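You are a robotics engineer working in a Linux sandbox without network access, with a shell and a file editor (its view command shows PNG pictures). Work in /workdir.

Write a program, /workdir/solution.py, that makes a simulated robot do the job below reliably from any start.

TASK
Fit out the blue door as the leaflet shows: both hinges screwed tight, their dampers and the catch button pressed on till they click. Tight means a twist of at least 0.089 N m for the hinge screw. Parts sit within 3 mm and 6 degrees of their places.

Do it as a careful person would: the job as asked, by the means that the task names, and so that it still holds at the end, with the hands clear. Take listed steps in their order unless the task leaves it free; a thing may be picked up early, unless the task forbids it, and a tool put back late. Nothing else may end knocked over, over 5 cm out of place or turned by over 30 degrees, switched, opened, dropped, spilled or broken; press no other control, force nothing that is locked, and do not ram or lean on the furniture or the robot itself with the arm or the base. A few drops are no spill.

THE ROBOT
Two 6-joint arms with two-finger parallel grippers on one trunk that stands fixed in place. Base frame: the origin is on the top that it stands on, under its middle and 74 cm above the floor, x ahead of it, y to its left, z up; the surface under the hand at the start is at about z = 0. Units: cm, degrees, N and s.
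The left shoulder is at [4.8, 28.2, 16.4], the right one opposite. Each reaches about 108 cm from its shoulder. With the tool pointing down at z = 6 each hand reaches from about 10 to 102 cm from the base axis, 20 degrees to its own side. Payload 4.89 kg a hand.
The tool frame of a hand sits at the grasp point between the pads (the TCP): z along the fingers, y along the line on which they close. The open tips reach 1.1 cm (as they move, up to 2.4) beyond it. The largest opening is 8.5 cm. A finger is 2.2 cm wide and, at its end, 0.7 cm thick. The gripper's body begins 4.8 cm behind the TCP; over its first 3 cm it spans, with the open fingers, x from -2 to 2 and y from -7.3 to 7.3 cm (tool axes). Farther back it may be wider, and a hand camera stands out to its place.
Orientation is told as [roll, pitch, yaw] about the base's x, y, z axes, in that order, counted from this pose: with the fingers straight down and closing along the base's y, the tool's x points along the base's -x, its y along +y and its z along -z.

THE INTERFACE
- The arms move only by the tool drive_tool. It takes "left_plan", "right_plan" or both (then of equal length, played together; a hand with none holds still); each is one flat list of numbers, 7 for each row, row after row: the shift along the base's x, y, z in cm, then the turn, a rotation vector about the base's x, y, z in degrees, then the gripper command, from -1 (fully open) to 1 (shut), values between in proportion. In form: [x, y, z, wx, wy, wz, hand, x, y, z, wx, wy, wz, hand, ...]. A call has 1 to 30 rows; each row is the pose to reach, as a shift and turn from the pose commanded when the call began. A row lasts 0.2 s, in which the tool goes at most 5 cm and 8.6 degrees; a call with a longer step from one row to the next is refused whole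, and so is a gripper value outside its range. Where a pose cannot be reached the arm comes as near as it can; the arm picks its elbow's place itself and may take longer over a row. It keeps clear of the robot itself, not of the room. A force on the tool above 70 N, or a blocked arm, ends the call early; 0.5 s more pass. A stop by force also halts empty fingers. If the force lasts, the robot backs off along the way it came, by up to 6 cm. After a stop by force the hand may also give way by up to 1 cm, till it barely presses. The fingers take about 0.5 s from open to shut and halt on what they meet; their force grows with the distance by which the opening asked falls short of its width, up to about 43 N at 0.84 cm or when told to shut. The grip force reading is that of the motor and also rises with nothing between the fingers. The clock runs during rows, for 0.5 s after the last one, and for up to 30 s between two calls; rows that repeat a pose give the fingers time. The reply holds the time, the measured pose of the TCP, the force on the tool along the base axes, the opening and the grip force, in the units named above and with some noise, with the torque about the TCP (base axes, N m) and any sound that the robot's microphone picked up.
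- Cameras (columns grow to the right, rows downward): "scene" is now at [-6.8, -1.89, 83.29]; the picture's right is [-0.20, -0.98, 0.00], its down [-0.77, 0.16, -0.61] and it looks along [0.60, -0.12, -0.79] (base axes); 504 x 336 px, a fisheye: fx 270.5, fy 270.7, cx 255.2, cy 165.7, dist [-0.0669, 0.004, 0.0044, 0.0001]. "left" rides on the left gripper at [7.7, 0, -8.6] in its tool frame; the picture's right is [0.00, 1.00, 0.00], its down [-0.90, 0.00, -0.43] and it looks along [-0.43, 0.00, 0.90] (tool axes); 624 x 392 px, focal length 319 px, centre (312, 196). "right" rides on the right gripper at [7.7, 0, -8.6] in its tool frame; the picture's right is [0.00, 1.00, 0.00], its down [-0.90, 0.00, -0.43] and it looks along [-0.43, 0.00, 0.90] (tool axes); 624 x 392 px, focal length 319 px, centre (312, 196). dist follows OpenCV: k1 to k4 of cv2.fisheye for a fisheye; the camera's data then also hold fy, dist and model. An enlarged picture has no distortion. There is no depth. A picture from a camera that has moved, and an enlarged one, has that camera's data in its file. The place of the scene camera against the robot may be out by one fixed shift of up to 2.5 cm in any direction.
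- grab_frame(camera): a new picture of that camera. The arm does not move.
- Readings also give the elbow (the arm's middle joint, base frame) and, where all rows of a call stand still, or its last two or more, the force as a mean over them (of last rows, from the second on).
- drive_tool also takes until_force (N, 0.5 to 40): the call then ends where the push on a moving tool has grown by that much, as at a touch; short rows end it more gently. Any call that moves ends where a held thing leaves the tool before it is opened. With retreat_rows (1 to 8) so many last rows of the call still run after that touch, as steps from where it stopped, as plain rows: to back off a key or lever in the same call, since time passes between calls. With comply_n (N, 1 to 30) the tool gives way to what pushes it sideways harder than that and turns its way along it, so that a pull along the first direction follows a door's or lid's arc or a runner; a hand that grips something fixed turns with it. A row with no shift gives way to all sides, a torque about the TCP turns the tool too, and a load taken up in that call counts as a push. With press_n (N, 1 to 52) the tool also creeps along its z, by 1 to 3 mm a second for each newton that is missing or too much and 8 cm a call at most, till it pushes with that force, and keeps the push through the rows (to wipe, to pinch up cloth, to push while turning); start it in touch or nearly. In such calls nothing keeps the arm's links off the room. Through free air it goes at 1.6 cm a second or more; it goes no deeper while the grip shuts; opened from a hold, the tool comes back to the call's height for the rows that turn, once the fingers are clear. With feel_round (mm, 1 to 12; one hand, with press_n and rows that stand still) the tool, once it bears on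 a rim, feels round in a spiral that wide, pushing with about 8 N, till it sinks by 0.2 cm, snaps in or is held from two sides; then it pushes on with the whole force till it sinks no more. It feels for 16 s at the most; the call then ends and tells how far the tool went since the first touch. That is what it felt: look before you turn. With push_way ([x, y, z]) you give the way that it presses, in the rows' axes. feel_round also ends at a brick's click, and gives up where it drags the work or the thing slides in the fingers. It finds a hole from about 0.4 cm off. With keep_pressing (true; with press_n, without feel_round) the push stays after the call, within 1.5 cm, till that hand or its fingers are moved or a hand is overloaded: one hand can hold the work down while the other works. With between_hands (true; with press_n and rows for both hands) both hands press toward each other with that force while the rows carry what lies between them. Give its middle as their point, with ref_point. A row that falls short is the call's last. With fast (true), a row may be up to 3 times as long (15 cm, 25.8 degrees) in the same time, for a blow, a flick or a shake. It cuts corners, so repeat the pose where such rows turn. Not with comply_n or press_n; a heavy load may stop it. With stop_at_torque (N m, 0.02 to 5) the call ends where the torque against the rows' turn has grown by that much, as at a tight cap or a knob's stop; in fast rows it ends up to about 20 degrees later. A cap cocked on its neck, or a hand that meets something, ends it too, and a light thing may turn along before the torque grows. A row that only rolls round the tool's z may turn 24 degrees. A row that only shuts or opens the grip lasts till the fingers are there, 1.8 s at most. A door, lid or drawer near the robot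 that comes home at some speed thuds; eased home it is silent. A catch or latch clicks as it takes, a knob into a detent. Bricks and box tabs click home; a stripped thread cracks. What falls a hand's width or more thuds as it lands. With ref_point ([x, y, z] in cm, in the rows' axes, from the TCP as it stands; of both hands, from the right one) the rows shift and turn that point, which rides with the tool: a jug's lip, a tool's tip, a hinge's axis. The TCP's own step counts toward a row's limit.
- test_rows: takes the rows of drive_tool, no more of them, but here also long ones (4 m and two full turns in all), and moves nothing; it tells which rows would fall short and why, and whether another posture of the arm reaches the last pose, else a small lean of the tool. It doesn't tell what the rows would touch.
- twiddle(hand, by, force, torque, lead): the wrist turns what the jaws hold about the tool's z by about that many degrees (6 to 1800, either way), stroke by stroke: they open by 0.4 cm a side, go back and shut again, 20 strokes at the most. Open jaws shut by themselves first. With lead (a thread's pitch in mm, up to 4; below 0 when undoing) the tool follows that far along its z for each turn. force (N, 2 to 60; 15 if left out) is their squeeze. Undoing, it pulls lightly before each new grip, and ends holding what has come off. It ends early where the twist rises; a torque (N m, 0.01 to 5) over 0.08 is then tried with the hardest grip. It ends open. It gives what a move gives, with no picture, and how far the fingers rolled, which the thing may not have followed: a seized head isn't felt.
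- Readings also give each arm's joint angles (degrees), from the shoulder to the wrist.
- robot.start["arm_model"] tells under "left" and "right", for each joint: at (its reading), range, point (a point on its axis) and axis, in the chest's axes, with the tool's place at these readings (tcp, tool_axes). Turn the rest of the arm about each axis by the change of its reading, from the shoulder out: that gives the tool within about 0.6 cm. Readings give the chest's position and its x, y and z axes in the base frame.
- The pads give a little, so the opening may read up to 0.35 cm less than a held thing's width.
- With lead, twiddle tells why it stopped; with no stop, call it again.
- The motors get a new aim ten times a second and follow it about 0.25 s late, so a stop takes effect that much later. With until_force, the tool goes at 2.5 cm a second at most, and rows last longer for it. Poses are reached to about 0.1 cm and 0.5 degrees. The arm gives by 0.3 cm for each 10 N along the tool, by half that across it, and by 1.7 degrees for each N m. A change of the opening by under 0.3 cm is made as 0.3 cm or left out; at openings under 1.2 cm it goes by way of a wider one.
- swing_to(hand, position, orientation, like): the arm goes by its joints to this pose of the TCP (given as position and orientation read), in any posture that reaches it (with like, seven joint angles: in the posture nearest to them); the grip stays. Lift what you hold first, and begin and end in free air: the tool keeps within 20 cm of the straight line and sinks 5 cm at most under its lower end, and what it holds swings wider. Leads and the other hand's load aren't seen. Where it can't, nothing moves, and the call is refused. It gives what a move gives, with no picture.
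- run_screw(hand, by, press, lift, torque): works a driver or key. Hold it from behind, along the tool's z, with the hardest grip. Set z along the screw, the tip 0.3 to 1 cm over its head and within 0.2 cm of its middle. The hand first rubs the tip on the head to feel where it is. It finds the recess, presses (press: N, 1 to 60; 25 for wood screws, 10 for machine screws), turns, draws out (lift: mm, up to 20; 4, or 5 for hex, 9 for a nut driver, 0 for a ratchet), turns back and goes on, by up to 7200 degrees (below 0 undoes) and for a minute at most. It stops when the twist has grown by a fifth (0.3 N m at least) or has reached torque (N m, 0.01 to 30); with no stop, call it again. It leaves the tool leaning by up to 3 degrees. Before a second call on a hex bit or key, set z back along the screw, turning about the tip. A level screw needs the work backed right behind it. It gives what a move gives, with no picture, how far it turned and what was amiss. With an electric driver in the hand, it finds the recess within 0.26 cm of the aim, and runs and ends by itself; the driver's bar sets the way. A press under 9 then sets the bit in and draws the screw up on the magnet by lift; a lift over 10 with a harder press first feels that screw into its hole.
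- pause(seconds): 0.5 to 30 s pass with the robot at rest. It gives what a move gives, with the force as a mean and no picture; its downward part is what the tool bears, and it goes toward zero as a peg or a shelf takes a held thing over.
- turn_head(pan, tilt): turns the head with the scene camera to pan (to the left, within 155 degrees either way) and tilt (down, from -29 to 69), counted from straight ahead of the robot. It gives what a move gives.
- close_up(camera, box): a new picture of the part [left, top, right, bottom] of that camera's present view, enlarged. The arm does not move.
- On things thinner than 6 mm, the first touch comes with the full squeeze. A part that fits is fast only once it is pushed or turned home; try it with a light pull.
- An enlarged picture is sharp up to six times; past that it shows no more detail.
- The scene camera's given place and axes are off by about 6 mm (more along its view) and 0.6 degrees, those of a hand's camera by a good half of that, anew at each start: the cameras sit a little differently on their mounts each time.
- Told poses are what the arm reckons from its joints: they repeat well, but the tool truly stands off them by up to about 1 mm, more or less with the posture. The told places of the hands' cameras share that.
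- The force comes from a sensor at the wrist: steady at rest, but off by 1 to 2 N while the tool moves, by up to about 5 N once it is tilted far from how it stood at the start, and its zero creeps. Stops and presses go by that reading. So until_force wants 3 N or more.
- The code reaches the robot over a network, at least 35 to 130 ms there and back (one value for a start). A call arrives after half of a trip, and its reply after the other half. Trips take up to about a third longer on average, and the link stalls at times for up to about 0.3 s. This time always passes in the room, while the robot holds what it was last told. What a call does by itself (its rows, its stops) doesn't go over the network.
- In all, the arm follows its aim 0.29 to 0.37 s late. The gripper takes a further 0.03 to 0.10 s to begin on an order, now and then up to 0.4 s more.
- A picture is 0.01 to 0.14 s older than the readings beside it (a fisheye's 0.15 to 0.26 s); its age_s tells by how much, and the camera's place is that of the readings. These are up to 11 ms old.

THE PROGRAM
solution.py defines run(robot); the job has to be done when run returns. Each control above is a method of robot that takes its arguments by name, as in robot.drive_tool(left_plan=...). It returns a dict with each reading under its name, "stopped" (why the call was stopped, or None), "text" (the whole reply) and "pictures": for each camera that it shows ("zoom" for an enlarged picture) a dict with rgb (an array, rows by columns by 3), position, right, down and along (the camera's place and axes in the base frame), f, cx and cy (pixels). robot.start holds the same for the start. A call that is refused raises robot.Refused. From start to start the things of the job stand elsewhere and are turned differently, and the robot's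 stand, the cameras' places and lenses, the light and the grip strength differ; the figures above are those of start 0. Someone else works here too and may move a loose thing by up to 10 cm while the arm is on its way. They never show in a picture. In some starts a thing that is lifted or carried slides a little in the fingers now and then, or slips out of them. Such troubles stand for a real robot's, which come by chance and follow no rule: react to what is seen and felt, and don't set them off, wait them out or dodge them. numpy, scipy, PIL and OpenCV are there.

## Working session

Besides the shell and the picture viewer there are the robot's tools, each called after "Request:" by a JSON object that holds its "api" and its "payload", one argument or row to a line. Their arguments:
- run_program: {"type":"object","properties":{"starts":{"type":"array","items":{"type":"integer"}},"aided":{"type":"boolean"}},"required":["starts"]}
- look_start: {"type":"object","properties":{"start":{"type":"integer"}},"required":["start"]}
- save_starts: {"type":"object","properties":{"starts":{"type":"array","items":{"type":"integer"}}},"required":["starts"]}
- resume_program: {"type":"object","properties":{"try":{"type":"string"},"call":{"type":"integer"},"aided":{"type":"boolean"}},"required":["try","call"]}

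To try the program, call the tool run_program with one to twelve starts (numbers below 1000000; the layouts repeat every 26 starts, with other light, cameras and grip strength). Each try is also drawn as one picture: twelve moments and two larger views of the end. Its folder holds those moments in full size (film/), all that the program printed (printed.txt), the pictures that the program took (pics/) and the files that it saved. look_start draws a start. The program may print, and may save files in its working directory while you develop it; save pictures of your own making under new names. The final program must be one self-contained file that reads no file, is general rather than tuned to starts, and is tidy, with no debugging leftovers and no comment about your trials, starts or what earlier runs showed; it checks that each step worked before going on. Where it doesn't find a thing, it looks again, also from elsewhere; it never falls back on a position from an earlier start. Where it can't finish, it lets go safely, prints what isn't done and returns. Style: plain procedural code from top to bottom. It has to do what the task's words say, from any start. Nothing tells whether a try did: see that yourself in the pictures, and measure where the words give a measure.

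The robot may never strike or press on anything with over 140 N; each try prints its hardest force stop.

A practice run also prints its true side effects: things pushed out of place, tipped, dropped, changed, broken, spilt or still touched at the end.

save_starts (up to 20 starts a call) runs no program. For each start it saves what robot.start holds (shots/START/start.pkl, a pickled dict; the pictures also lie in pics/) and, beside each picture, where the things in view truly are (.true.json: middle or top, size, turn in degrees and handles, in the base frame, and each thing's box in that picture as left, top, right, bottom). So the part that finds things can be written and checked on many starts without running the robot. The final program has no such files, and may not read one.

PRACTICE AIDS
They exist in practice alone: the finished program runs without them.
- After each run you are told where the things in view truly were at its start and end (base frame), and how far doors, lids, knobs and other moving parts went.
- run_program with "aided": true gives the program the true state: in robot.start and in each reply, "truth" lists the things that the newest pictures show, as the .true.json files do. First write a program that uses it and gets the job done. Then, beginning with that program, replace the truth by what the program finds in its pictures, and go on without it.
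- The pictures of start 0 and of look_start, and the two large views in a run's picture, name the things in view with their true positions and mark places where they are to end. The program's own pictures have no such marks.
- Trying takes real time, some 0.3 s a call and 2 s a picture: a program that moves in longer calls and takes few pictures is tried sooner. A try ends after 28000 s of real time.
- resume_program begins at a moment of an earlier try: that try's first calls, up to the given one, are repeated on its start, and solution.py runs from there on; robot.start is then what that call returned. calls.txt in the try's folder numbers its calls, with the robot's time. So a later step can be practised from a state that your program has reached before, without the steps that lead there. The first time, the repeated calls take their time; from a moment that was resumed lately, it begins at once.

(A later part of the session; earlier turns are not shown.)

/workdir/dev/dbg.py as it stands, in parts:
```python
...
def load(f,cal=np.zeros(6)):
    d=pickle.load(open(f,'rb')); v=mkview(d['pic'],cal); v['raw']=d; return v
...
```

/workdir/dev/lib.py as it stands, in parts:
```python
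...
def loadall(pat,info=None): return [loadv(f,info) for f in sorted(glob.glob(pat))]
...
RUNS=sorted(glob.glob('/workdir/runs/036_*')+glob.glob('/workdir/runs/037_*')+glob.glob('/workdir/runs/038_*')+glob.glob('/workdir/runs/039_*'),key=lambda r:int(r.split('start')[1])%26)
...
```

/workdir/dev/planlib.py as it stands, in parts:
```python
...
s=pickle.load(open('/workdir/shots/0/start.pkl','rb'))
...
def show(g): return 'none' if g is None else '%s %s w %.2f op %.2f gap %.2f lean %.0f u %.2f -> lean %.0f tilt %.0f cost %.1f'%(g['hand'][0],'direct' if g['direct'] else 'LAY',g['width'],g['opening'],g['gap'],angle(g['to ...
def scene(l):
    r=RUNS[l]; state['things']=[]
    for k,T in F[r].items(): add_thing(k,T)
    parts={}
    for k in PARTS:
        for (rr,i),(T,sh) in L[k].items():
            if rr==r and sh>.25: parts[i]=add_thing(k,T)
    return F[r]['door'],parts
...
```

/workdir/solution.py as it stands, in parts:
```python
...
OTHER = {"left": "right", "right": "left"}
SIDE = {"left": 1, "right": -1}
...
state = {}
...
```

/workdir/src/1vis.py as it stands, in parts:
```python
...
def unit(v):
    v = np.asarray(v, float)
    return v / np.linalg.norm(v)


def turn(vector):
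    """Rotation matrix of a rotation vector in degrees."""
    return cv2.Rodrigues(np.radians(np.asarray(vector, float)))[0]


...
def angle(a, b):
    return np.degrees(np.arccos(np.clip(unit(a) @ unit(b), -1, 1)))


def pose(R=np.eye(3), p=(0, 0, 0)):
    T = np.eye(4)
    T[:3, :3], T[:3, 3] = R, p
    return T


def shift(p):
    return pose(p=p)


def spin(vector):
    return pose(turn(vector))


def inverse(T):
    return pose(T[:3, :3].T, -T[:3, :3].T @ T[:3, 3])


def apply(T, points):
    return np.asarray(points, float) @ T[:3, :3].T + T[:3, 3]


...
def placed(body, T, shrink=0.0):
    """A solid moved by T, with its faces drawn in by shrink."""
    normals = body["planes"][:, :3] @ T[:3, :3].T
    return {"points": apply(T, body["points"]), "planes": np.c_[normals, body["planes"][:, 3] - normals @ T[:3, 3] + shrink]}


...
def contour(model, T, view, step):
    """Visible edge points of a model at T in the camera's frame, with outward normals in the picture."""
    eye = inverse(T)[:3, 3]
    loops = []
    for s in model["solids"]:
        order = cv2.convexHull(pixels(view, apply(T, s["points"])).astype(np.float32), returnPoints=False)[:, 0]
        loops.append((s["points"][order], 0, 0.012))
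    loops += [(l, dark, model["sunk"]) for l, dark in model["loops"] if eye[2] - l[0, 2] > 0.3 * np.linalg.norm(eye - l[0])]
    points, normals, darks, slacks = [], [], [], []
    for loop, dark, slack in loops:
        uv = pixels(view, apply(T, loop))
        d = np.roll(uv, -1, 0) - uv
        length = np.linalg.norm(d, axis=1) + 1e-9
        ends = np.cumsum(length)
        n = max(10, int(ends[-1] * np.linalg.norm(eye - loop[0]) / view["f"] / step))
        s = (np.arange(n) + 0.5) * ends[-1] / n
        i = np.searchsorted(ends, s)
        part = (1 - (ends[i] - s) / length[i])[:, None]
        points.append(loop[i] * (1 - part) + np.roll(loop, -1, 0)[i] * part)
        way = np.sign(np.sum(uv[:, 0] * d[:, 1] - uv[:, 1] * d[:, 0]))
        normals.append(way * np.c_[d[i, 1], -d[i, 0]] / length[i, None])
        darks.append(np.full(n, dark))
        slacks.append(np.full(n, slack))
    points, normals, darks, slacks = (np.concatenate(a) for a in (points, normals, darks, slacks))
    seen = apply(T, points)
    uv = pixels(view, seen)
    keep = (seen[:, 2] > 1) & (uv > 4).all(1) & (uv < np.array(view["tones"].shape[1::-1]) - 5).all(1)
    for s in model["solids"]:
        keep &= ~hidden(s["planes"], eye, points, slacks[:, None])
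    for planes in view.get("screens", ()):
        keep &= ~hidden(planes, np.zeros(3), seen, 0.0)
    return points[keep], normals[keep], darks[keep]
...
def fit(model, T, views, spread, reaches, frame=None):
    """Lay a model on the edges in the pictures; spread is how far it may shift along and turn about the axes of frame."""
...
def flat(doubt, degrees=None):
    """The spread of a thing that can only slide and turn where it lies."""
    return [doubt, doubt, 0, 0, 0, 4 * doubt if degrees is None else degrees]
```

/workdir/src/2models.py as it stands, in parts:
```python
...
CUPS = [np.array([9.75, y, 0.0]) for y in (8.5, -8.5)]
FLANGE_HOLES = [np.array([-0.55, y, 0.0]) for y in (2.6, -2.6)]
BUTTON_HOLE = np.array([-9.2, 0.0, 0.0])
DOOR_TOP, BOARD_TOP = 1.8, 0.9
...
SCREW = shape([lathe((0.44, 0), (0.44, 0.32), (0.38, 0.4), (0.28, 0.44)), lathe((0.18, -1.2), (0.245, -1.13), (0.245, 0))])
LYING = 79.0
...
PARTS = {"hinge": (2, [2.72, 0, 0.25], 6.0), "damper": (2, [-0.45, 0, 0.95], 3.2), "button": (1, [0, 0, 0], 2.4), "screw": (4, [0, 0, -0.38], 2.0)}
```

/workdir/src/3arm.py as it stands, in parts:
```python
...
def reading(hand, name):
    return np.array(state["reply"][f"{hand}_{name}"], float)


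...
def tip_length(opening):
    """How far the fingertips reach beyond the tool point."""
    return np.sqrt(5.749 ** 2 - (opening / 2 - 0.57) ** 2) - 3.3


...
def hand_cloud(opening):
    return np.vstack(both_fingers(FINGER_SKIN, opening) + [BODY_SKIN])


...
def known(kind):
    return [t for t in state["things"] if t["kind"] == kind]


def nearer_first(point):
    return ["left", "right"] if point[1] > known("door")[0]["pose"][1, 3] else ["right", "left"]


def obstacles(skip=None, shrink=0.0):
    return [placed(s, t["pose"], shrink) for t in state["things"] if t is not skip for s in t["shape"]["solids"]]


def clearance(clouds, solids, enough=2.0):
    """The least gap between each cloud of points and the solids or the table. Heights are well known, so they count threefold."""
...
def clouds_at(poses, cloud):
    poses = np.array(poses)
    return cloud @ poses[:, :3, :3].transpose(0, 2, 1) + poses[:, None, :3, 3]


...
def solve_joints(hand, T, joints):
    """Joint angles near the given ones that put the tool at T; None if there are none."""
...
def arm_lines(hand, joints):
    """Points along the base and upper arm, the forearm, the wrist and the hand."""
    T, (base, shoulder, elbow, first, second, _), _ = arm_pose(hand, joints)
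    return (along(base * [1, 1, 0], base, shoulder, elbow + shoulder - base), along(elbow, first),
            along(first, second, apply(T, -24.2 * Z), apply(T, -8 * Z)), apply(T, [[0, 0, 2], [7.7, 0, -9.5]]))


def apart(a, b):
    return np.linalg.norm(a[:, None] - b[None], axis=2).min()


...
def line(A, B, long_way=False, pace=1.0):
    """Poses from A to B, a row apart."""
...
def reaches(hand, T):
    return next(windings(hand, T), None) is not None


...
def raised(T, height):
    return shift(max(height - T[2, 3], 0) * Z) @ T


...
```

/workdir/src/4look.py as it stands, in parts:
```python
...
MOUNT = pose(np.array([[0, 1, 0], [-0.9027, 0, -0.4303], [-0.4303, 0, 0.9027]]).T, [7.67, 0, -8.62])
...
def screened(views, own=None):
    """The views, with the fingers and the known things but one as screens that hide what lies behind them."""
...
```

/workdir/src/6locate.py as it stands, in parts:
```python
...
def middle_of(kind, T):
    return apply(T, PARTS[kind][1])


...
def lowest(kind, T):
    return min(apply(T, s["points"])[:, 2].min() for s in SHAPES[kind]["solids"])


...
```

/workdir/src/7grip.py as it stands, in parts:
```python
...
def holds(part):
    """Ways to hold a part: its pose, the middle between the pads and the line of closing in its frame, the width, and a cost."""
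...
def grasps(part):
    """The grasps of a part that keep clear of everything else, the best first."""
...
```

View /tmp/o.png

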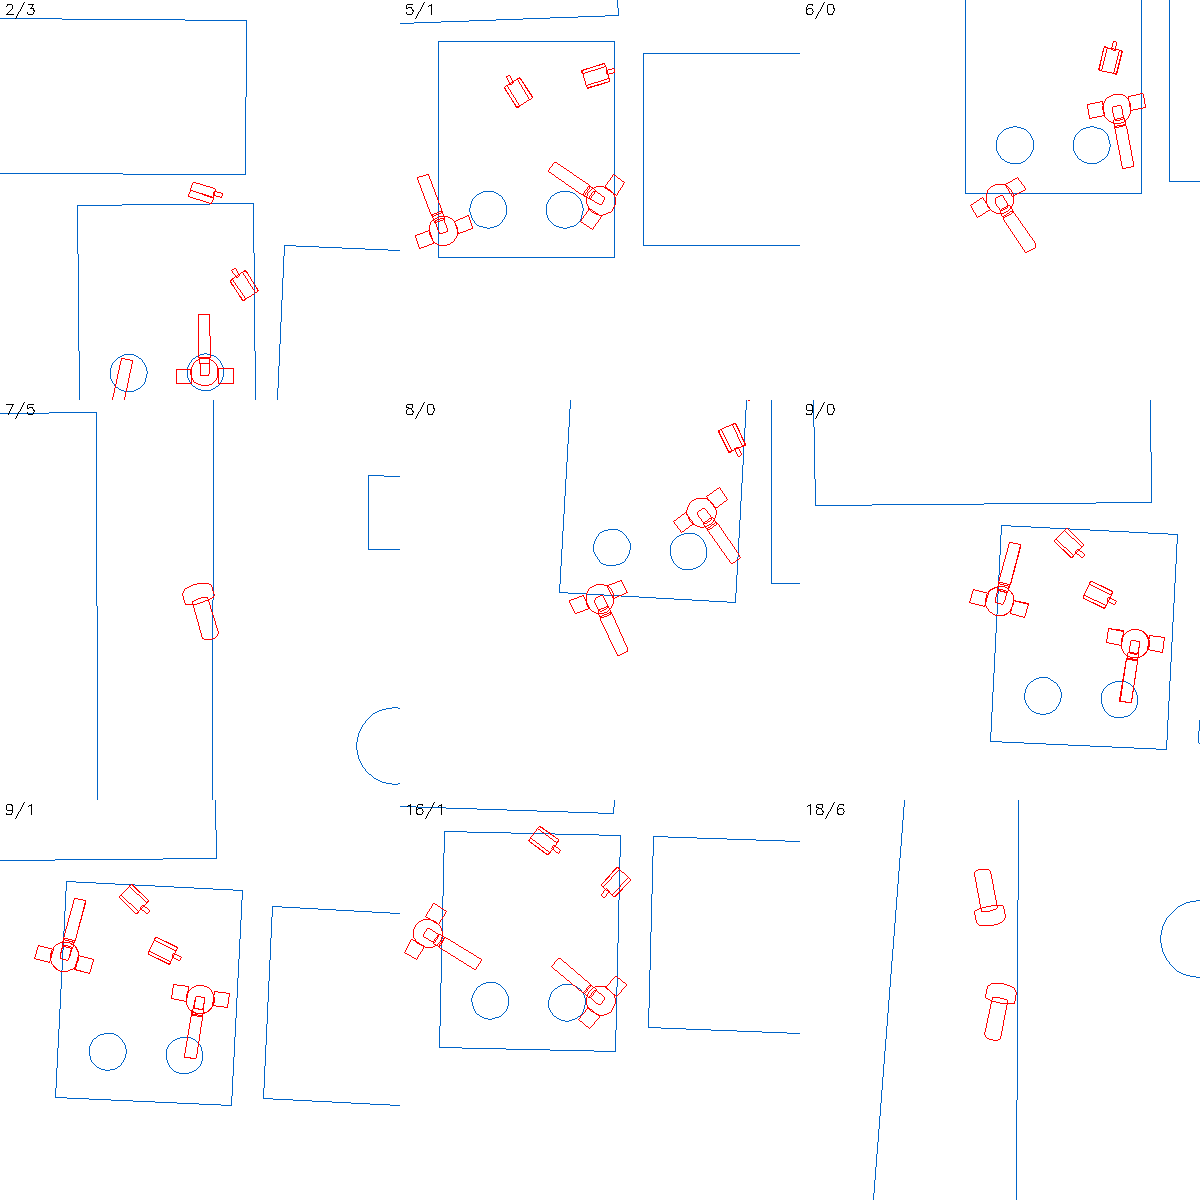

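```bash
cd /workdir/dev; python3 - <<'E'
import pickle
L=pickle.load(open('/workdir/data/tmp/loc_hinge.pkl','rb'))
for k in list(L):
    if k[0].endswith('start61') and k[1] in (5,6): del L[k]
pickle.dump(L,open('/workdir/data/tmp/loc_hinge.pkl','wb')); print(len(L))
E
cat > t.py <<'E'
from planlib import *
for a in sys.argv[1:]:
    l,i=map(int,a.split('/')); D,parts=scene(l); p=parts[i]; T=p['pose']
    print(a,p['kind'],T[:3,3],T[:3,:3][2])
    gs=grasps(p)
    if not gs:
        for TT,middle,way,width,cost in holds(p):
            y=TT[:3,:3]@way; up=unit(Z-y[2]*y); out=[]
            for pitch in (-20,0,20):
                R=np.c_[np.cross(y,-up),y,-up]@turn(pitch*Y); P=pose(R,apply(TT,middle)-R@[0,0,tip_length(width)-.45])
                c=clouds_at([P],hand_cloud(width))
                out+= ['%.2f/%.2f'%(clearance(c,obstacles(p),.6)[0],clearance(c,[placed(s,TT,.03) for s in p['shape']['solids']],.1)[0])]
            print('  ',middle,width,y[2].round(2),out)
    else:
        for h in SIDE:
            for g in gs[:40:5]:
                J=None
                for lw in (False,True):
                    J=reading(h,'joint angles')
                    for P in line(state['aim'][h],g['tool'],lw,2.0):
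                        J=solve_joints(h,P,J)
                        if J is None: break
                    if J is None: print(h,lw,'noik'); continue
                    trunk, forearm, wrist, ends = arm_lines(h, J)
                    print(h,lw,J.round(),'%.1f %.1f rest %.1f pole %.1f'%(apart(trunk,wrist),apart(trunk,ends),apart(state["resting"][OTHER[h]], np.vstack([forearm, wrist, ends])),np.linalg.norm(np.vstack([trunk, forearm,wrist[:12], ends])[:, :2] - POLE, axis=1).min()),reaches(h,g['tool']),reaches(h,raised(g['tool'],9)))
print(s['arm_model']['left']['range'])
E
OMP_NUM_THREADS=1 python3 t.py 2/3 5/1 16/1 6/0
```

```text
51
2/3 damper [50.201 20.703  1.197] [-0.002  1.    -0.002]
   [0, 0, 1.35] 2.3 1.0 ['-16.91/-16.91', '-16.90/-16.90', '-16.91/-16.91']
   [0.7, 0, 1.35] 2.3 1.0 ['-16.92/-16.92', '-16.91/-16.91', '-16.92/-16.92']
   [-0.7, 0, 1.35] 2.3 1.0 ['-16.91/-16.91', '-16.90/-16.90', '-16.91/-16.91']
   [-0.45, 0, 1.35] 3.9 -0.0 ['-0.09/0.02', '-0.22/0.02', '-3.19/0.02']
5/1 hinge [29.633 25.191  2.522] [-0.312  0.003  0.95 ]
   [3.2, 0, 1.1] 1.4 0.0 ['-0.23/0.03', '0.07/0.03', '-0.13/0.03']
   [4.2, 0, 1.1] 1.4 0.0 ['-0.17/0.03', '-0.21/0.03', '-0.08/0.03']
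   [5.4, 0, 1.1] 1.4 0.0 ['-0.15/0.03', '0.01/0.03', '0.18/0.03']
16/1 hinge [22.776 15.254  2.498] [-0.315 -0.001  0.949]
   [3.2, 0, 1.1] 1.4 -0.0 ['-0.81/0.03', '-0.06/0.03', '-0.52/0.03']
   [4.2, 0, 1.1] 1.4 -0.0 ['-0.73/0.03', '-0.79/0.03', '-0.55/0.03']
   [5.4, 0, 1.1] 1.4 -0.0 ['-0.46/0.03', '-0.32/0.03', '-0.29/0.03']
6/0 hinge [21.73  31.09   1.838] [-0.317  0.203  0.927]
left False noik
left True noik
left False noik
left True noik
left False [-35. -53.   0. 161.  87.  81.  -8.] 8.5 1.7 rest 47.4 pole 15.7 False False
left True [ -35.  -53.    0.  161.   87.   81. -368.] 8.4 1.7 rest 47.4 pole 15.6 False False
left False noik
left True noik
left False noik
left True noik
left False [ -36.  -57.    0.  162.   84.   81. -189.] 7.5 15.3 rest 47.7 pole 15.3 False False
left True [-35. -56.   0. 162.  84.  81. 172.] 7.7 15.5 rest 47.9 pole 15.6 False False
left False [-39. -78.   0. 162.  73.  80. -11.] 5.3 3.9 rest 51.4 pole 13.2 False False
left True [ -39.  -77.    0.  162.   73.   80. -370.] 5.4 3.8 rest 51.4 pole 13.3 False False
left False [-31. -17.   0. 155.  97.  81.  -8.] 13.2 6.2 rest 53.2 pole 23.6 False False
left True [ -31.  -18.    0.  155.   97.   81. -368.] 13.1 6.0 rest 53.0 pole 23.3 False False
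right False [ 72.  46.   0.  71. 108.  99. 222.] 39.2 59.6 rest 2.3 pole 9.3 False False
right True [  72.   46.    0.   71.  108.   99. -138.] 39.2 59.6 rest 2.3 pole 9.3 False False
right False [ 75.  43.   0.  78. 120. 105.  43.] 39.2 52.1 rest 2.0 pole 10.3 False False
right True [ 75.  43.   0.  78. 120. 105. 403.] 39.2 52.1 rest 2.0 pole 10.3 False False
right False [68. 54.  0. 53. 84. 87. 39.] 39.2 44.5 rest 2.6 pole 8.8 False False
right True [ 68.  54.   0.  53.  84.  87. 399.] 39.2 44.5 rest 2.6 pole 8.8 False False
right False [ 75.  43.   0.  79. 121. 105.  44.] 39.2 52.2 rest 1.7 pole 10.6 False False
right True [ 75.  43.   0.  79. 121. 105. 404.] 39.2 52.2 rest 1.7 pole 10.6 False False
right False [ 79.  42.   0.  90. 145. 120. 222.] 39.2 58.5 rest 2.9 pole 11.4 False False
right True [  79.   42.    0.   90.  145.  120. -138.] 39.2 58.5 rest 2.9 pole 11.4 False False
right False [ 68.  53.   0.  55.  86.  87. 219.] 39.2 54.3 rest 6.0 pole 8.7 False False
right True [  68.   53.    0.   55.   86.   87. -141.] 39.2 54.3 rest 6.0 pole 8.7 False False
right False [70. 49.  0. 62. 96. 92. 41.] 39.2 47.4 rest 4.4 pole 8.6 False False
right True [ 70.  49.   0.  62.  96.  92. 401.] 39.2 47.4 rest 4.4 pole 8.6 False False
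right False [64. 68.  0. 29. 57. 77. 33.] 39.2 37.9 rest 3.3 pole 11.4 False False
right True [ 64.  68.   0.  28.  57.  77. 393.] 39.2 37.8 rest 3.4 pole 11.4 False False
[[-170.0, 170.0], [-95.0, 112.0], [0.0, 0.0], [2.0, 164.0], [-66.0, 273.0], [-170.0, 170.0], [-175.0, 175.0]]
```

```bash
cd /workdir; cat > src/7grip.py <<'E'

# ---------------------------------------------------------------- choosing a grasp

def askew_holds(T):
    """Holds on a lying screw from every side, each with the stretch in which the pads meet both ends."""
    points, ways = np.vstack([s["points"] for s in SCREW["solids"]]), []
    for askew in range(15, 166, 5):
        way, across = (T[:3, :3].T @ turn(a * Z) @ T[:3, 0] for a in (askew, askew + 90))
        depth, side = points @ way, points @ across
        ends = [side[depth < depth.min() + 0.07], side[depth > depth.max() - 0.07]]
        low, high = max(e.min() for e in ends) - 1.0, min(e.max() for e in ends) + 1.0
        middle = way * (depth.min() + depth.max()) / 2 + across * (low + high) / 2
        ways.append((T, middle, way, np.ptp(depth), (high - low) / 2, ROUGH + abs(np.sin(np.radians(2 * askew))) / 2 + 0.3))
    return ways


def holds(part):
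    """Ways to hold a part: its pose, the middle between the pads and the line of closing in its frame,
    the width, how far the pads may be off centre, and a cost."""
    kind, T = part["kind"], part["pose"]
    if kind == "hinge":
        return [(T, [x, 0, 1.1], Y, 1.4, 0, (x - 3.2) / 8) for x in (3.2, 4.2, 5.4)] + [(T, [-0.5, y, 0.1], X, 1.8, 0.3, ROUGH) for y in (2.9, -2.9)]
    if kind == "damper":
        return [(T, [x, 0, 1.35], Y, 2.3, 0, abs(x) / 3) for x in (0, 0.7, -0.7)] + [(T, [-0.45, 0, 1.35], X, 3.9, 0.7, ROUGH)]
    head = ([0, 0, 0.16], X, 0.88, 0.85, 0) if kind == "screw" else ([0, 0, 0.5], X, 2.0, 0.75, 0)
    upright = abs(T[2, 2]) > 0.85
    level = unit(np.cross(T[:3, 2], X if upright else Z))
    T = pose(np.c_[level, np.cross(T[:3, 2], level), T[:3, 2]], T[:3, 3])
    turns = [T @ spin(a * Z) for a in range(0, 180, 15)] if upright else [T]
    ways = [(P, *head) for P in turns]
    if kind == "screw" and T[2, 2] < -0.3:
        ways += [(P, [0, 0, -0.65], X, 0.49, 0.85, ROUGH) for P in turns]
    return ways + (askew_holds(T) if kind == "screw" and not upright else [])


def grasps(part):
    """The grasps of a part that keep clear of everything else, the best first."""
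    depths = {"hinge": (0.45, 0.15), "damper": (0.45, 0.2), "button": (0.3, 0.05), "screw": (0.27,)}[part["kind"]]
    others, found = obstacles(part), []
    for (T, middle, way, width, leeway, cost), depth in itertools.product(holds(part), depths):
        y = T[:3, :3] @ way
        if abs(y[2]) > 0.7:
            continue
        up = unit(Z - y[2] * y)
        pitches = (0, 15, -15) if cost > ROUGH else (0, 10, -10, 20, -20, 30, -30, 40, -40, 45, 50, 55, 60)
        choices = [(flip, pitch, part_off * leeway) for flip, pitch, part_off in itertools.product((1, -1), pitches, (0, 0.5, -0.5, 1, -1) if leeway else (0,))
                   if pitch * part_off < 30]
        poses = []
        for flip, pitch, offset in choices:
            R = np.c_[np.cross(flip * y, -up), flip * y, -up] @ turn(pitch * Y)
            poses.append(pose(R, apply(T, middle) - R @ [offset, 0, tip_length(width) - depth]))
        shut = clouds_at(poses, hand_cloud(width))
        room = clearance(shut, others, 0.6)
        keep = np.flatnonzero((room > 0.07) & (clearance(shut, [placed(s, T, 0.03) for s in part["shape"]["solids"]], 0.1) > -0.03))
        for slack in (0.5, 0.27) if len(keep) else ():
            wide = clouds_at([poses[i] for i in keep], hand_cloud(width + 2 * slack))
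            gaps = np.min([room[keep]] + [clearance(wide + d * up, others, 0.6) for d in (0, 0.8, 2)], axis=0)
            found += [{"cost": cost + depths[0] - depth + abs(choices[i][1]) / 100 + abs(choices[i][2]) / 4 - 2 * gap - slack + 0.03 / gap ** 2,
                       "tool": poses[i], "held": inverse(poses[i]) @ T, "contact": apply(inverse(poses[i]) @ T, middle),
                       "width": width, "opening": width + 2 * slack, "up": up, "rough": cost >= ROUGH, "gap": gap}
                      for i, gap in zip(keep, gaps) if gap > 0.07]
    return sorted(found, key=lambda g: g["cost"])


def in_reach(hand, T):
    return reaches(hand, T) and reaches(hand, raised(T, 9))


def best_place(part, grasp, places, hand):
    """Of the places (pose and cost), the one to which a hand best brings a part that it holds so, with its cost; None if there is none."""
    ends = [(P @ inverse(grasp["held"]), P, cost) for P, cost in places]
    ends = [e for e in ends if e[0][2, 2] < -0.7]
    gaps = clearance(clouds_at([e[0] for e in ends], hand_cloud(grasp["width"] + 0.7)), obstacles(part), 0.6) if ends else []
    ranked = sorted(((cost + 2 * (1 + E[2, 2]) - gap, E, P) for (E, P, cost), gap in zip(ends, gaps) if gap > 0.2), key=lambda r: r[0])
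    return next(((P, cost) for cost, E, P in ranked[:12] if in_reach(hand, E)), None)


def choose(part, options, places, hand):
    """The best grasp from which the hand can bring the part to one of the places; None if there is none."""
    best, least, count = None, np.inf, 0
    for grasp in options:
        if count == 25 or grasp["cost"] - 0.6 > least:
            break
        end = best_place(part, grasp, places, hand)
        if end and in_reach(hand, grasp["tool"]):
            count += 1
            if grasp["cost"] + end[1] < least:
                best, least = {**grasp, "hand": hand, "place": end[0]}, grasp["cost"] + end[1]
    return best


def resting_places(part, hand):
    """Where on the door a part can be laid down so that it is easier to take: head or top toward the arm, or upward."""
    kind, door = part["kind"], known("door")[0]["pose"]
    tilts = {"screw": (LYING, 100, 120), "button": (0, 90, 105), "damper": (0, 90), "hinge": (0,)}[kind]
    ways = [(turn(side * tilt * X), rank) for rank, tilt in enumerate(tilts) for side in {1, -1 if tilt else 1}] + [(part["pose"][:3, :3], 2.5)]
    loose = [middle_of(t["kind"], t["pose"]) for t in state["things"] if t["kind"] in PARTS and t is not part]
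    spot = max((apply(door, [-4.5, y * SIDE[hand], 0]) for y in (6, -6, 10)), key=lambda p: min([np.linalg.norm(p - q) for q in loose] + [7]))
    places = []
    for (R, cost), yaw in itertools.product(ways, range(0, 360, 20)):
        R = turn(yaw * Z) @ R
        T = pose(R, spot - R @ PARTS[kind][1])
        astray = np.linalg.norm(R[:2, 2]) - R[:2, 2] @ (turn(75 * SIDE[hand] * Z) @ X)[:2]
        places.append((shift((DOOR_TOP - lowest(kind, T)) * Z) @ T, cost + 2 * astray))
    return places


def plan(part, goals):
    """A grasp that takes the part straight to one of its goals, or else one that lays it down for a better grasp."""
    options, hands = grasps(part), nearer_first(part["pose"][:3, 3])
    firm = [g for g in options if not g["rough"] and g["gap"] > 0.15]
    if part["kind"] == "screw":
        firm = [g for g in firm if angle(g["held"][:3, 2], MOUNT[:3, 3] - g["contact"]) > 28]
    for hand in hands:
        for direct in (True, False):
            grasp = choose(part, firm, [(P, 0) for P in goals], hand) if direct else choose(part, options, resting_places(part, hand), hand)
            if grasp:
                return {**grasp, "direct": direct}
    return None
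E
cd dev; cat > t_plan.py <<'E'
from planlib import *
for l in (range(int(sys.argv[1]),26,2) if len(sys.argv)==2 else map(int,sys.argv[1:])):
    D,parts=scene(l); r=RUNS[l]
    n=dict.fromkeys(PARTS,0)
    for kind in ('hinge','screw','damper','button'):
      for i,p in parts.items():
        if p['kind']!=kind: continue
        j=n[kind]; n[kind]+=1
        if kind=='hinge': seat=shift(CUPS[j]); goals=[D@seat]
        if kind=='screw': seat=shift(CUPS[j//2]+FLANGE_HOLES[j%2]+.21*Z); goals=[D@seat@shift(1.05*Z)@spin(a*Z) for a in range(0,360,20)]
        if kind=='damper': seat=shift(CUPS[j]+[4.5,0,.88]); goals=[D@seat@shift(.15*Z)]
        if kind=='button': seat=shift(BUTTON_HOLE); goals=[D@seat@shift(.4*Z)@spin(a*Z) for a in range(0,360,20)]
        t0=time.time(); out=[]
        if kind=='screw':
            vs=loadall(r+'/v*_%s%d.pkl'%(kind,i))
            for t in state['things']:
                if t['kind'] in ('door','screw board','hinge board') and clearance(middle_of(kind,p['pose'])[None,None],[placed(t['shape']['solids'][0],t['pose'])],4)[0]<4:
                    for v in vs: v['hand']='right'
                    state['load']=dict.fromkeys(SIDE)
                    T,sh=fit(t['shape'],t['pose'],screened(vs,t),flat(.3,.2),[.5,.35,.2,.12,.08],shift(p['pose'][:3,3]))
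                    d=(inverse(t['pose'])@T)[:2,3]
                    if np.abs(d).max()>.15: out.append('%s moved %s share %.2f'%(t['kind'],d.round(2),sh))
                    t['pose']=T
        for _ in range(4):
            g=plan(p,goals); out.append(show(g))
            if g is None or g['direct']: break
            P=g['place']
            if kind=='screw' and angle(P[:3,2],Z)>85 and angle(P[:3,2],Z)<150:
                P=pose(turn((LYING-angle(P[:3,2],Z))*unit(np.cross(Z,P[:3,2])))@P[:3,:3],[*P[:2,3],2.23])
            p['pose']=P
        p['pose']=D@seat
        print('%2d/%d %s'%(l,i,kind),' || '.join(out),'%.1fs'%(time.time()-t0),flush=True)
E
(OMP_NUM_THREADS=1 python3 t_plan.py 0 > /tmp/p0.txt 2>&1 & OMP_NUM_THREADS=1 python3 t_plan.py 1 > /tmp/p1.txt 2>&1; wait); wc -l /tmp/p0.txt /tmp/p1.txt; cat /tmp/p0.txt /tmp/p1.txt | grep -E "none|LAY|Error|moved" | grep -vE "screw r LAY w 0.88 op 1.(88|42) gap 0.[3-6]" | sed 's/|| r direct w 0.88 op 1.88.*//' | sort -n
```

```text
   55 /tmp/p0.txt
   56 /tmp/p1.txt
  111 total
 0/5 damper l LAY w 3.90 op 4.90 gap 0.60 lean 10 u 0.00 -> lean 15 tilt 0 cost -0.5 || l direct w 2.30 op 3.30 gap 0.60 lean 0 u 0.00 -> lean 0 tilt 0 cost -1.6 1.4s
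 1/0 hinge l LAY w 1.40 op 2.40 gap 0.60 lean 21 u 0.00 -> lean 21 tilt 27 cost -1.4 || l direct w 1.40 op 2.40 gap 0.60 lean 11 u 0.00 -> lean 16 tilt 0 cost -1.5 8.7s
 2/3 damper l LAY w 3.90 op 4.90 gap 0.29 lean 0 u 0.00 -> lean 0 tilt 90 cost 0.5 || l LAY w 3.90 op 4.90 gap 0.60 lean 0 u -0.00 -> lean 0 tilt 90 cost -0.6 || l LAY w 3.90 op 4.90 gap 0.60 lean 0 u -0.00 -> lean 0 tilt 90 cost -0.6 || l LAY w 3.90 op 4.90 gap 0.60 lean 0 u -0.00 -> lean 0 tilt 90 cost -0.6 4.0s
 3/4 damper l LAY w 3.90 op 4.90 gap 0.60 lean 10 u 0.00 -> lean 16 tilt 0 cost -0.5 || l direct w 2.30 op 3.30 gap 0.60 lean 0 u 0.00 -> lean 0 tilt 0 cost -1.6 2.4s
 3/6 screw r LAY w 0.88 op 1.42 gap 0.16 lean 0 u -0.00 -> lean 0 tilt 79 cost 0.5 
 4/7 screw r LAY w 1.70 op 2.70 gap 0.48 lean 0 u -1.18 -> lean 0 tilt 79 cost 0.3 
 5/6 screw r LAY w 1.38 op 2.38 gap 0.48 lean 0 u -0.31 -> lean 0 tilt 79 cost 0.5 
 5/7 screw screw board moved [0.   0.15] share 0.71 
 6/0 hinge l LAY w 1.80 op 2.80 gap 0.60 lean 21 u 0.00 -> lean 22 tilt 0 cost -0.5 || l direct w 1.40 op 2.40 gap 0.60 lean 0 u 0.00 -> lean 0 tilt 0 cost -1.6 14.8s
 6/4 screw r LAY w 0.49 op 1.49 gap 0.59 lean 0 u 0.85 -> lean 0 tilt 180 cost -0.4 || r LAY w 0.49 op 1.49 gap 0.60 lean 0 u 0.00 -> lean 0 tilt 180 cost -0.6 || r LAY w 0.49 op 1.49 gap 0.60 lean 0 u 0.00 -> lean 0 tilt 180 cost -0.6 || r LAY w 0.49 op 1.49 gap 0.60 lean 0 u 0.00 -> lean 0 tilt 180 cost -0.6 13.9s
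 6/5 screw screw board moved [ 0.16 -0.04] share 0.48 
 7/5 screw door moved [-0.16 -0.08] share 0.45 || r LAY w 1.70 op 2.70 gap 0.30 lean 0 u -1.13 -> lean 0 tilt 79 cost 1.1 
 8/0 hinge l LAY w 1.80 op 2.80 gap 0.60 lean 35 u 0.15 -> lean 40 tilt 0 cost -0.3 || l direct w 1.40 op 2.40 gap 0.60 lean 0 u -0.00 -> lean 0 tilt 0 cost -1.6 24.3s
 8/6 screw r LAY w 1.70 op 2.70 gap 0.48 lean 0 u -1.18 -> lean 0 tilt 79 cost 0.3 
 9/7 screw r LAY w 0.49 op 1.49 gap 0.44 lean 40 u 0.00 -> lean 21 tilt 120 cost 0.2 
 9/8 screw r LAY w 1.70 op 2.70 gap 0.48 lean 0 u -0.59 -> lean 0 tilt 79 cost 0.1 
10/7 screw screw board moved [0.   0.16] share 0.76 || r LAY w 0.88 op 1.42 gap 0.33 lean 0 u -0.85 -> lean 0 tilt 79 cost -0.4 bash:  5813 Killed                     OMP_NUM_THREADS=1 python3 t_plan.py 1 > /tmp/p1.txt 2>&1
bash:  5812 Killed                     OMP_NUM_THREADS=1 python3 t_plan.py 0 > /tmp/p0.txt 2>&1
```

```bash
cd /workdir; python3 - <<'E'
s=open('src/1vis.py').read()
old=s[s.index('    for s in model["solids"]:\n        order = cv2'):s.index('        darks.append(np.full(n, dark))')]
new='''    for s in model["solids"]:
        seen = apply(T, s["points"])
        rays = seen if seen[:, 2].min() > 1 else s["points"] - eye
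        order = cv2.convexHull(np.float32(1000 * rays[:, :2] / rays[:, 2:]), returnPoints=False)[:, 0]
        loops.append((s["points"][order], 0, 0.012))
    loops += [(l, dark, model["sunk"]) for l, dark in model["loops"] if eye[2] - l[0, 2] > 0.3 * np.linalg.norm(eye - l[0])]
    points, normals, darks, slacks = [], [], [], []
    for loop, dark, slack in loops:
        seen = apply(T, loop)
        ahead = np.roll(seen, -1, 0)
        planes = np.cross(seen, ahead)
        length = 2 * np.linalg.norm(planes, axis=1) / np.linalg.norm(seen + ahead, axis=1) + 1e-9
        ends = np.cumsum(length)
        n = max(10, int(ends[-1] / step))
        s = (np.arange(n) + 0.5) * ends[-1] / n
        i = np.searchsorted(ends, s)
        part = (1 - (ends[i] - s) / length[i])[:, None]
        points.append(loop[i] * (1 - part) + np.roll(loop, -1, 0)[i] * part)
        normals.append(-np.sign(np.sum(planes @ seen.mean(0))) * planes[i, :2] / np.linalg.norm(planes[i, :2], axis=1, keepdims=True))
'''
s=s.replace(old,new); open('src/1vis.py','w').write(s)
s=open('src/7grip.py').read()
s=s.replace('''ways = [(turn(side * tilt * X), rank) for rank, tilt in enumerate(tilts) for side in {1, -1 if tilt else 1}] + [(part["pose"][:3, :3], 2.5)]''',
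'''ways = [(turn(side * tilt * X), 2 * rank) for rank, tilt in enumerate(tilts) for side in {1, -1 if tilt else 1}] + [(part["pose"][:3, :3], 8)]''')
open('src/7grip.py','w').write(s)
E
cd dev; (OMP_NUM_THREADS=1 python3 t_plan.py 0 > /tmp/p0.txt 2>&1 & OMP_NUM_THREADS=1 python3 t_plan.py 1 > /tmp/p1.txt 2>&1; wait); wc -l /tmp/p0.txt /tmp/p1.txt; cat /tmp/p0.txt /tmp/p1.txt | grep -E "none|LAY|Error|moved" | grep -vE "screw r LAY w 0.88 op 1.(88|42) gap 0.[3-6]" | sed 's/|| r direct w 0.88 op 1.88.*//; s/|| l direct.*//' | sort -n
```

```text
  113 /tmp/p0.txt
  117 /tmp/p1.txt
  230 total
 0/5 damper l LAY w 3.90 op 4.90 gap 0.60 lean 10 u 0.00 -> lean 15 tilt 0 cost -0.5 
 1/0 hinge l LAY w 1.40 op 2.40 gap 0.60 lean 21 u 0.00 -> lean 21 tilt 27 cost -1.4 
 2/3 damper l LAY w 3.90 op 4.90 gap 0.29 lean 0 u 0.00 -> lean 0 tilt 90 cost 0.5 || l LAY w 3.90 op 4.90 gap 0.60 lean 0 u 0.00 -> lean 0 tilt 90 cost -0.6 || l LAY w 3.90 op 4.90 gap 0.60 lean 0 u 0.00 -> lean 0 tilt 90 cost -0.6 || l LAY w 3.90 op 4.90 gap 0.60 lean 0 u 0.00 -> lean 0 tilt 90 cost -0.6 4.0s
 3/4 damper l LAY w 3.90 op 4.90 gap 0.60 lean 10 u 0.00 -> lean 16 tilt 0 cost -0.5 
 3/6 screw r LAY w 0.88 op 1.42 gap 0.16 lean 0 u -0.00 -> lean 0 tilt 79 cost 0.6 
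 4/7 screw r LAY w 1.70 op 2.70 gap 0.48 lean 0 u -1.18 -> lean 0 tilt 79 cost 0.3 
 5/6 screw r LAY w 1.45 op 2.45 gap 0.48 lean 0 u -0.34 -> lean 0 tilt 79 cost 0.5 
 5/7 screw screw board moved [0.   0.15] share 0.69 
 6/0 hinge l LAY w 1.80 op 2.80 gap 0.60 lean 21 u 0.00 -> lean 22 tilt 0 cost -0.5 
 6/4 screw r LAY w 0.49 op 1.49 gap 0.54 lean 50 u -0.85 -> lean 10 tilt 120 cost 0.2 
 6/5 screw screw board moved [ 0.16 -0.04] share 0.48 
 7/5 screw r LAY w 1.70 op 2.70 gap 0.30 lean 0 u -1.13 -> lean 0 tilt 79 cost 1.1 
 8/0 hinge l LAY w 1.80 op 2.80 gap 0.60 lean 35 u 0.15 -> lean 40 tilt 0 cost -0.3 
 8/6 screw r LAY w 1.70 op 2.70 gap 0.48 lean 0 u -1.18 -> lean 0 tilt 79 cost 0.3 
 9/7 screw r LAY w 0.49 op 1.49 gap 0.44 lean 40 u 0.00 -> lean 21 tilt 120 cost 0.2 
 9/8 screw r LAY w 1.70 op 2.70 gap 0.48 lean 0 u -0.59 -> lean 0 tilt 79 cost 0.1 
10/7 screw screw board moved [0.   0.17] share 0.76 || r LAY w 0.88 op 1.42 gap 0.33 lean 0 u -0.85 -> lean 0 tilt 79 cost -0.4 
12/3 damper l LAY w 3.90 op 4.90 gap 0.60 lean 0 u 0.00 -> lean 26 tilt 0 cost -0.6 
14/4 screw screw board moved [-0.   -0.15] share 0.57 
15/6 screw screw board moved [-0.19  0.05] share 0.55 
16/2 screw r LAY w 1.46 op 2.00 gap 0.13 lean 0 u 0.80 -> lean 5 tilt 120 cost 3.1 
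17/2 screw r LAY w 1.70 op 2.70 gap 0.48 lean 0 u -1.18 -> lean 0 tilt 79 cost 0.3 
17/4 damper l LAY w 3.90 op 4.90 gap 0.60 lean 10 u -0.00 -> lean 14 tilt 0 cost -0.5 
17/5 screw r LAY w 1.70 op 2.70 gap 0.48 lean 0 u -0.60 -> lean 0 tilt 79 cost 0.2 
17/7 screw screw board moved [-0.    0.16] share 0.64 
18/0 hinge l LAY w 1.80 op 2.34 gap 0.51 lean 36 u 0.30 -> lean 35 tilt 0 cost 0.2 
18/5 screw r LAY w 1.70 op 2.70 gap 0.37 lean 0 u 1.13 -> lean 0 tilt 79 cost 0.8 
18/6 screw r LAY w 1.70 op 2.70 gap 0.48 lean 0 u -1.20 -> lean 0 tilt 79 cost 0.4 
19/6 screw r LAY w 1.70 op 2.70 gap 0.48 lean 0 u -0.59 -> lean 0 tilt 79 cost 0.1 
20/2 screw r LAY w 0.49 op 1.49 gap 0.60 lean 20 u 0.42 -> lean 40 tilt 120 cost -0.3 
20/5 screw r LAY w 1.69 op 2.69 gap 0.35 lean 0 u -1.08 -> lean 0 tilt 79 cost 0.9 
21/0 hinge l LAY w 1.40 op 2.40 gap 0.60 lean 21 u -0.00 -> lean 21 tilt 27 cost -1.4 
21/2 screw r LAY w 1.38 op 2.38 gap 0.48 lean 0 u -0.00 -> lean 0 tilt 79 cost 0.4 
21/4 screw r LAY w 0.49 op 1.49 gap 0.60 lean 40 u 0.42 -> lean 20 tilt 120 cost -0.1 
22/6 screw screw board moved [0.2  0.06] share 0.51 
23/3 screw r LAY w 1.70 op 2.70 gap 0.48 lean 0 u 0.59 -> lean 0 tilt 79 cost 0.1 
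23/5 damper l LAY w 3.90 op 4.90 gap 0.60 lean 0 u 0.00 -> lean 26 tilt 0 cost -0.6 
23/7 screw r LAY w 1.70 op 2.70 gap 0.32 lean 0 u -0.60 -> lean 0 tilt 79 cost 0.7 
24/1 screw r LAY w 1.70 op 2.70 gap 0.48 lean 0 u 0.59 -> lean 0 tilt 79 cost 0.1 
25/5 screw r LAY w 1.70 op 2.70 gap 0.27 lean 0 u -1.17 -> lean 0 tilt 79 cost 1.1 
```

```bash
cd /workdir; python3 - <<'E'
s=open('src/7grip.py').read()
old=s[s.index('def best_place('):s.index('def resting_places(')]
new='''def best_place(part, grasp, places, hand, limit=np.inf):
    """Of the places (pose and cost), the one to which a hand best brings a part that it holds so, with its cost; None if there is none."""
    back = inverse(grasp["held"])
    ends = [(P @ back, P, cost) for P, cost in places]
    ends = [(E, P, cost + 2 * (1 + E[2, 2])) for E, P, cost in ends if E[2, 2] < -0.7 and cost + 2 * (1 + E[2, 2]) < limit]
    gaps = clearance(clouds_at([e[0] for e in ends], hand_cloud(grasp["width"] + 0.7)), obstacles(part), 0.6) if ends else []
    ranked = sorted(((cost + 0.6 - gap, E, P) for (E, P, cost), gap in zip(ends, gaps) if gap > 0.2), key=lambda r: r[0])
    return next(((P, cost) for cost, E, P in ranked[:12] if cost < limit and in_reach(hand, E)), None)


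def choose(part, options, places, hand):
    """The best grasp from which the hand can bring the part to one of the places; None if there is none."""
    best, least = None, np.inf
    for grasp in options:
        if grasp["cost"] > least:
            break
        if all(np.linalg.norm(grasp["tool"] - T) > 0.1 for T in state["unreached"][hand]):
            end = best_place(part, grasp, places, hand, least - grasp["cost"] - 0.05)
            if end and in_reach(hand, grasp["tool"]):
                best, least = {**grasp, "hand": hand, "place": end[0]}, grasp["cost"] + end[1]
    return best


'''
new=new.replace('''        if all(np.linalg.norm(grasp["tool"] - T) > 0.1 for T in state["unreached"][hand]):
            end = best_place(part, grasp, places, hand, least - grasp["cost"] - 0.05)
            if end and in_reach(hand, grasp["tool"]):
                best, least = {**grasp, "hand": hand, "place": end[0]}, grasp["cost"] + end[1]
''','''        end = best_place(part, grasp, places, hand, least - grasp["cost"] - 0.05)
        if end and in_reach(hand, grasp["tool"]):
            best, least = {**grasp, "hand": hand, "place": end[0]}, grasp["cost"] + end[1]
''')
s=s.replace(old,new)
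s=s.replace("low, high = max(e.min() for e in ends) - 1.0, min(e.max() for e in ends) + 1.0","low, high = max(e.min() for e in ends) - 0.9, min(e.max() for e in ends) + 0.9")
s=s.replace("(0, 0.5, -0.5, 1, -1) if leeway","(0, 0.5, -0.5, 0.8, -0.8, 1, -1) if leeway")
s=s.replace("abs(choices[i][2]) / 4","choices[i][2] ** 2 / 3")
open('src/7grip.py','w').write(s)
E
cd dev; (OMP_NUM_THREADS=1 python3 t_plan.py 0 > /tmp/p0.txt 2>&1 & OMP_NUM_THREADS=1 python3 t_plan.py 1 > /tmp/p1.txt 2>&1; wait); wc -l /tmp/p0.txt /tmp/p1.txt; cat /tmp/p0.txt /tmp/p1.txt | grep -E "none|LAY|Error" | grep -vE "screw r LAY w 0.88 op 1.(88|42) gap 0.[3-6]" | sed -E 's/\|\| [lr] direct.* ([0-9.]+s)/\1/' | sort -n; cat /tmp/p?.txt | awk '{print $NF}' | sort -n | tail -3
```

```text
  113 /tmp/p0.txt
  117 /tmp/p1.txt
  230 total
 0/5 damper l LAY w 3.90 op 4.90 gap 0.60 lean 0 u -0.00 -> lean 25 tilt 0 cost -0.6 1.4s
 1/0 hinge l LAY w 1.40 op 2.40 gap 0.60 lean 21 u 0.00 -> lean 21 tilt 27 cost -1.4 19.7s
 2/3 damper l LAY w 3.90 op 4.90 gap 0.29 lean 0 u 0.00 -> lean 0 tilt 90 cost 0.5 || l LAY w 3.90 op 4.90 gap 0.60 lean 55 u -0.35 -> lean 35 tilt 0 cost -0.0 1.6s
 3/4 damper l LAY w 3.90 op 4.90 gap 0.60 lean 0 u 0.00 -> lean 26 tilt 0 cost -0.6 2.2s
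 3/6 screw r LAY w 0.88 op 1.42 gap 0.16 lean 0 u -0.00 -> lean 0 tilt 79 cost 0.6 2.2s
 4/7 screw r LAY w 1.70 op 2.70 gap 0.48 lean 0 u -0.88 -> lean 0 tilt 79 cost 0.3 2.2s
 5/6 screw r LAY w 1.45 op 2.45 gap 0.48 lean 0 u -0.29 -> lean 0 tilt 79 cost 0.5 1.9s
 6/0 hinge l LAY w 1.80 op 2.80 gap 0.60 lean 21 u 0.00 -> lean 22 tilt 0 cost -0.5 12.0s
 6/4 screw r LAY w 0.49 op 1.49 gap 0.45 lean 45 u -0.42 -> lean 15 tilt 120 cost 0.3 4.2s
 7/5 screw r LAY w 1.70 op 2.70 gap 0.20 lean 0 u -1.03 -> lean 0 tilt 79 cost 1.8 2.3s
 8/0 hinge l LAY w 1.80 op 2.80 gap 0.60 lean 35 u 0.15 -> lean 40 tilt 0 cost -0.3 18.4s
 8/6 screw r LAY w 1.70 op 2.70 gap 0.48 lean 0 u 0.54 -> lean 0 tilt 79 cost 0.2 2.3s
 9/7 screw r LAY w 0.49 op 1.49 gap 0.44 lean 40 u 0.00 -> lean 21 tilt 120 cost 0.2 4.8s
 9/8 screw r LAY w 1.70 op 2.70 gap 0.48 lean 0 u -0.55 -> lean 0 tilt 79 cost 0.2 2.1s
10/7 screw screw board moved [0.   0.17] share 0.76 || r LAY w 0.88 op 1.42 gap 0.33 lean 0 u -0.85 -> lean 0 tilt 79 cost -0.4 2.4s
12/3 damper l LAY w 3.90 op 4.90 gap 0.60 lean 0 u 0.00 -> lean 26 tilt 0 cost -0.6 1.2s
16/2 screw none 1.1s
17/2 screw r LAY w 1.70 op 2.70 gap 0.48 lean 0 u -0.86 -> lean 0 tilt 79 cost 0.2 2.3s
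17/4 damper l LAY w 3.90 op 4.90 gap 0.60 lean 0 u -0.00 -> lean 24 tilt 0 cost -0.6 2.3s
17/5 screw r LAY w 1.70 op 2.70 gap 0.48 lean 0 u -0.55 -> lean 0 tilt 79 cost 0.2 2.5s
18/0 hinge l LAY w 1.80 op 2.34 gap 0.51 lean 36 u 0.30 -> lean 35 tilt 0 cost 0.1 25.9s
18/5 screw r LAY w 1.70 op 2.70 gap 0.47 lean 0 u -0.82 -> lean 0 tilt 79 cost 0.5 2.8s
18/6 screw r LAY w 1.70 op 2.70 gap 0.48 lean 0 u -1.07 -> lean 0 tilt 79 cost 0.5 2.5s
19/5 screw r LAY w 0.88 op 1.42 gap 0.27 lean 0 u 0.68 -> lean 0 tilt 79 cost -0.2 2.7s
19/6 screw r LAY w 1.70 op 2.70 gap 0.48 lean 0 u -0.54 -> lean 0 tilt 79 cost 0.1 2.4s
20/2 screw r LAY w 0.49 op 1.49 gap 0.60 lean 45 u -0.42 -> lean 15 tilt 120 cost -0.1 9.8s
20/5 screw r LAY w 1.69 op 2.69 gap 0.25 lean 0 u -0.98 -> lean 0 tilt 79 cost 1.4 2.5s
21/0 hinge l LAY w 1.80 op 2.80 gap 0.60 lean 39 u 0.00 -> lean 35 tilt 0 cost -0.3 10.6s
21/2 screw r LAY w 1.38 op 2.38 gap 0.48 lean 0 u -0.00 -> lean 0 tilt 79 cost 0.4 3.0s
21/4 screw r LAY w 0.49 op 1.49 gap 0.60 lean 45 u -0.42 -> lean 15 tilt 120 cost -0.1 5.7s
23/3 screw r LAY w 1.70 op 2.70 gap 0.48 lean 0 u 0.54 -> lean 0 tilt 79 cost 0.1 2.4s
23/5 damper l LAY w 3.90 op 4.90 gap 0.60 lean 0 u 0.00 -> lean 26 tilt 0 cost -0.6 1.3s
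23/7 screw r LAY w 1.70 op 2.70 gap 0.37 lean 0 u -0.55 -> lean 0 tilt 79 cost 0.5 2.7s
24/1 screw r LAY w 1.70 op 2.70 gap 0.48 lean 0 u 0.54 -> lean 0 tilt 79 cost 0.1 2.6s
25/5 screw r LAY w 1.70 op 2.70 gap 0.37 lean 0 u -1.07 -> lean 0 tilt 79 cost 0.8 2.6s
18.4s
19.7s
25.9s
```

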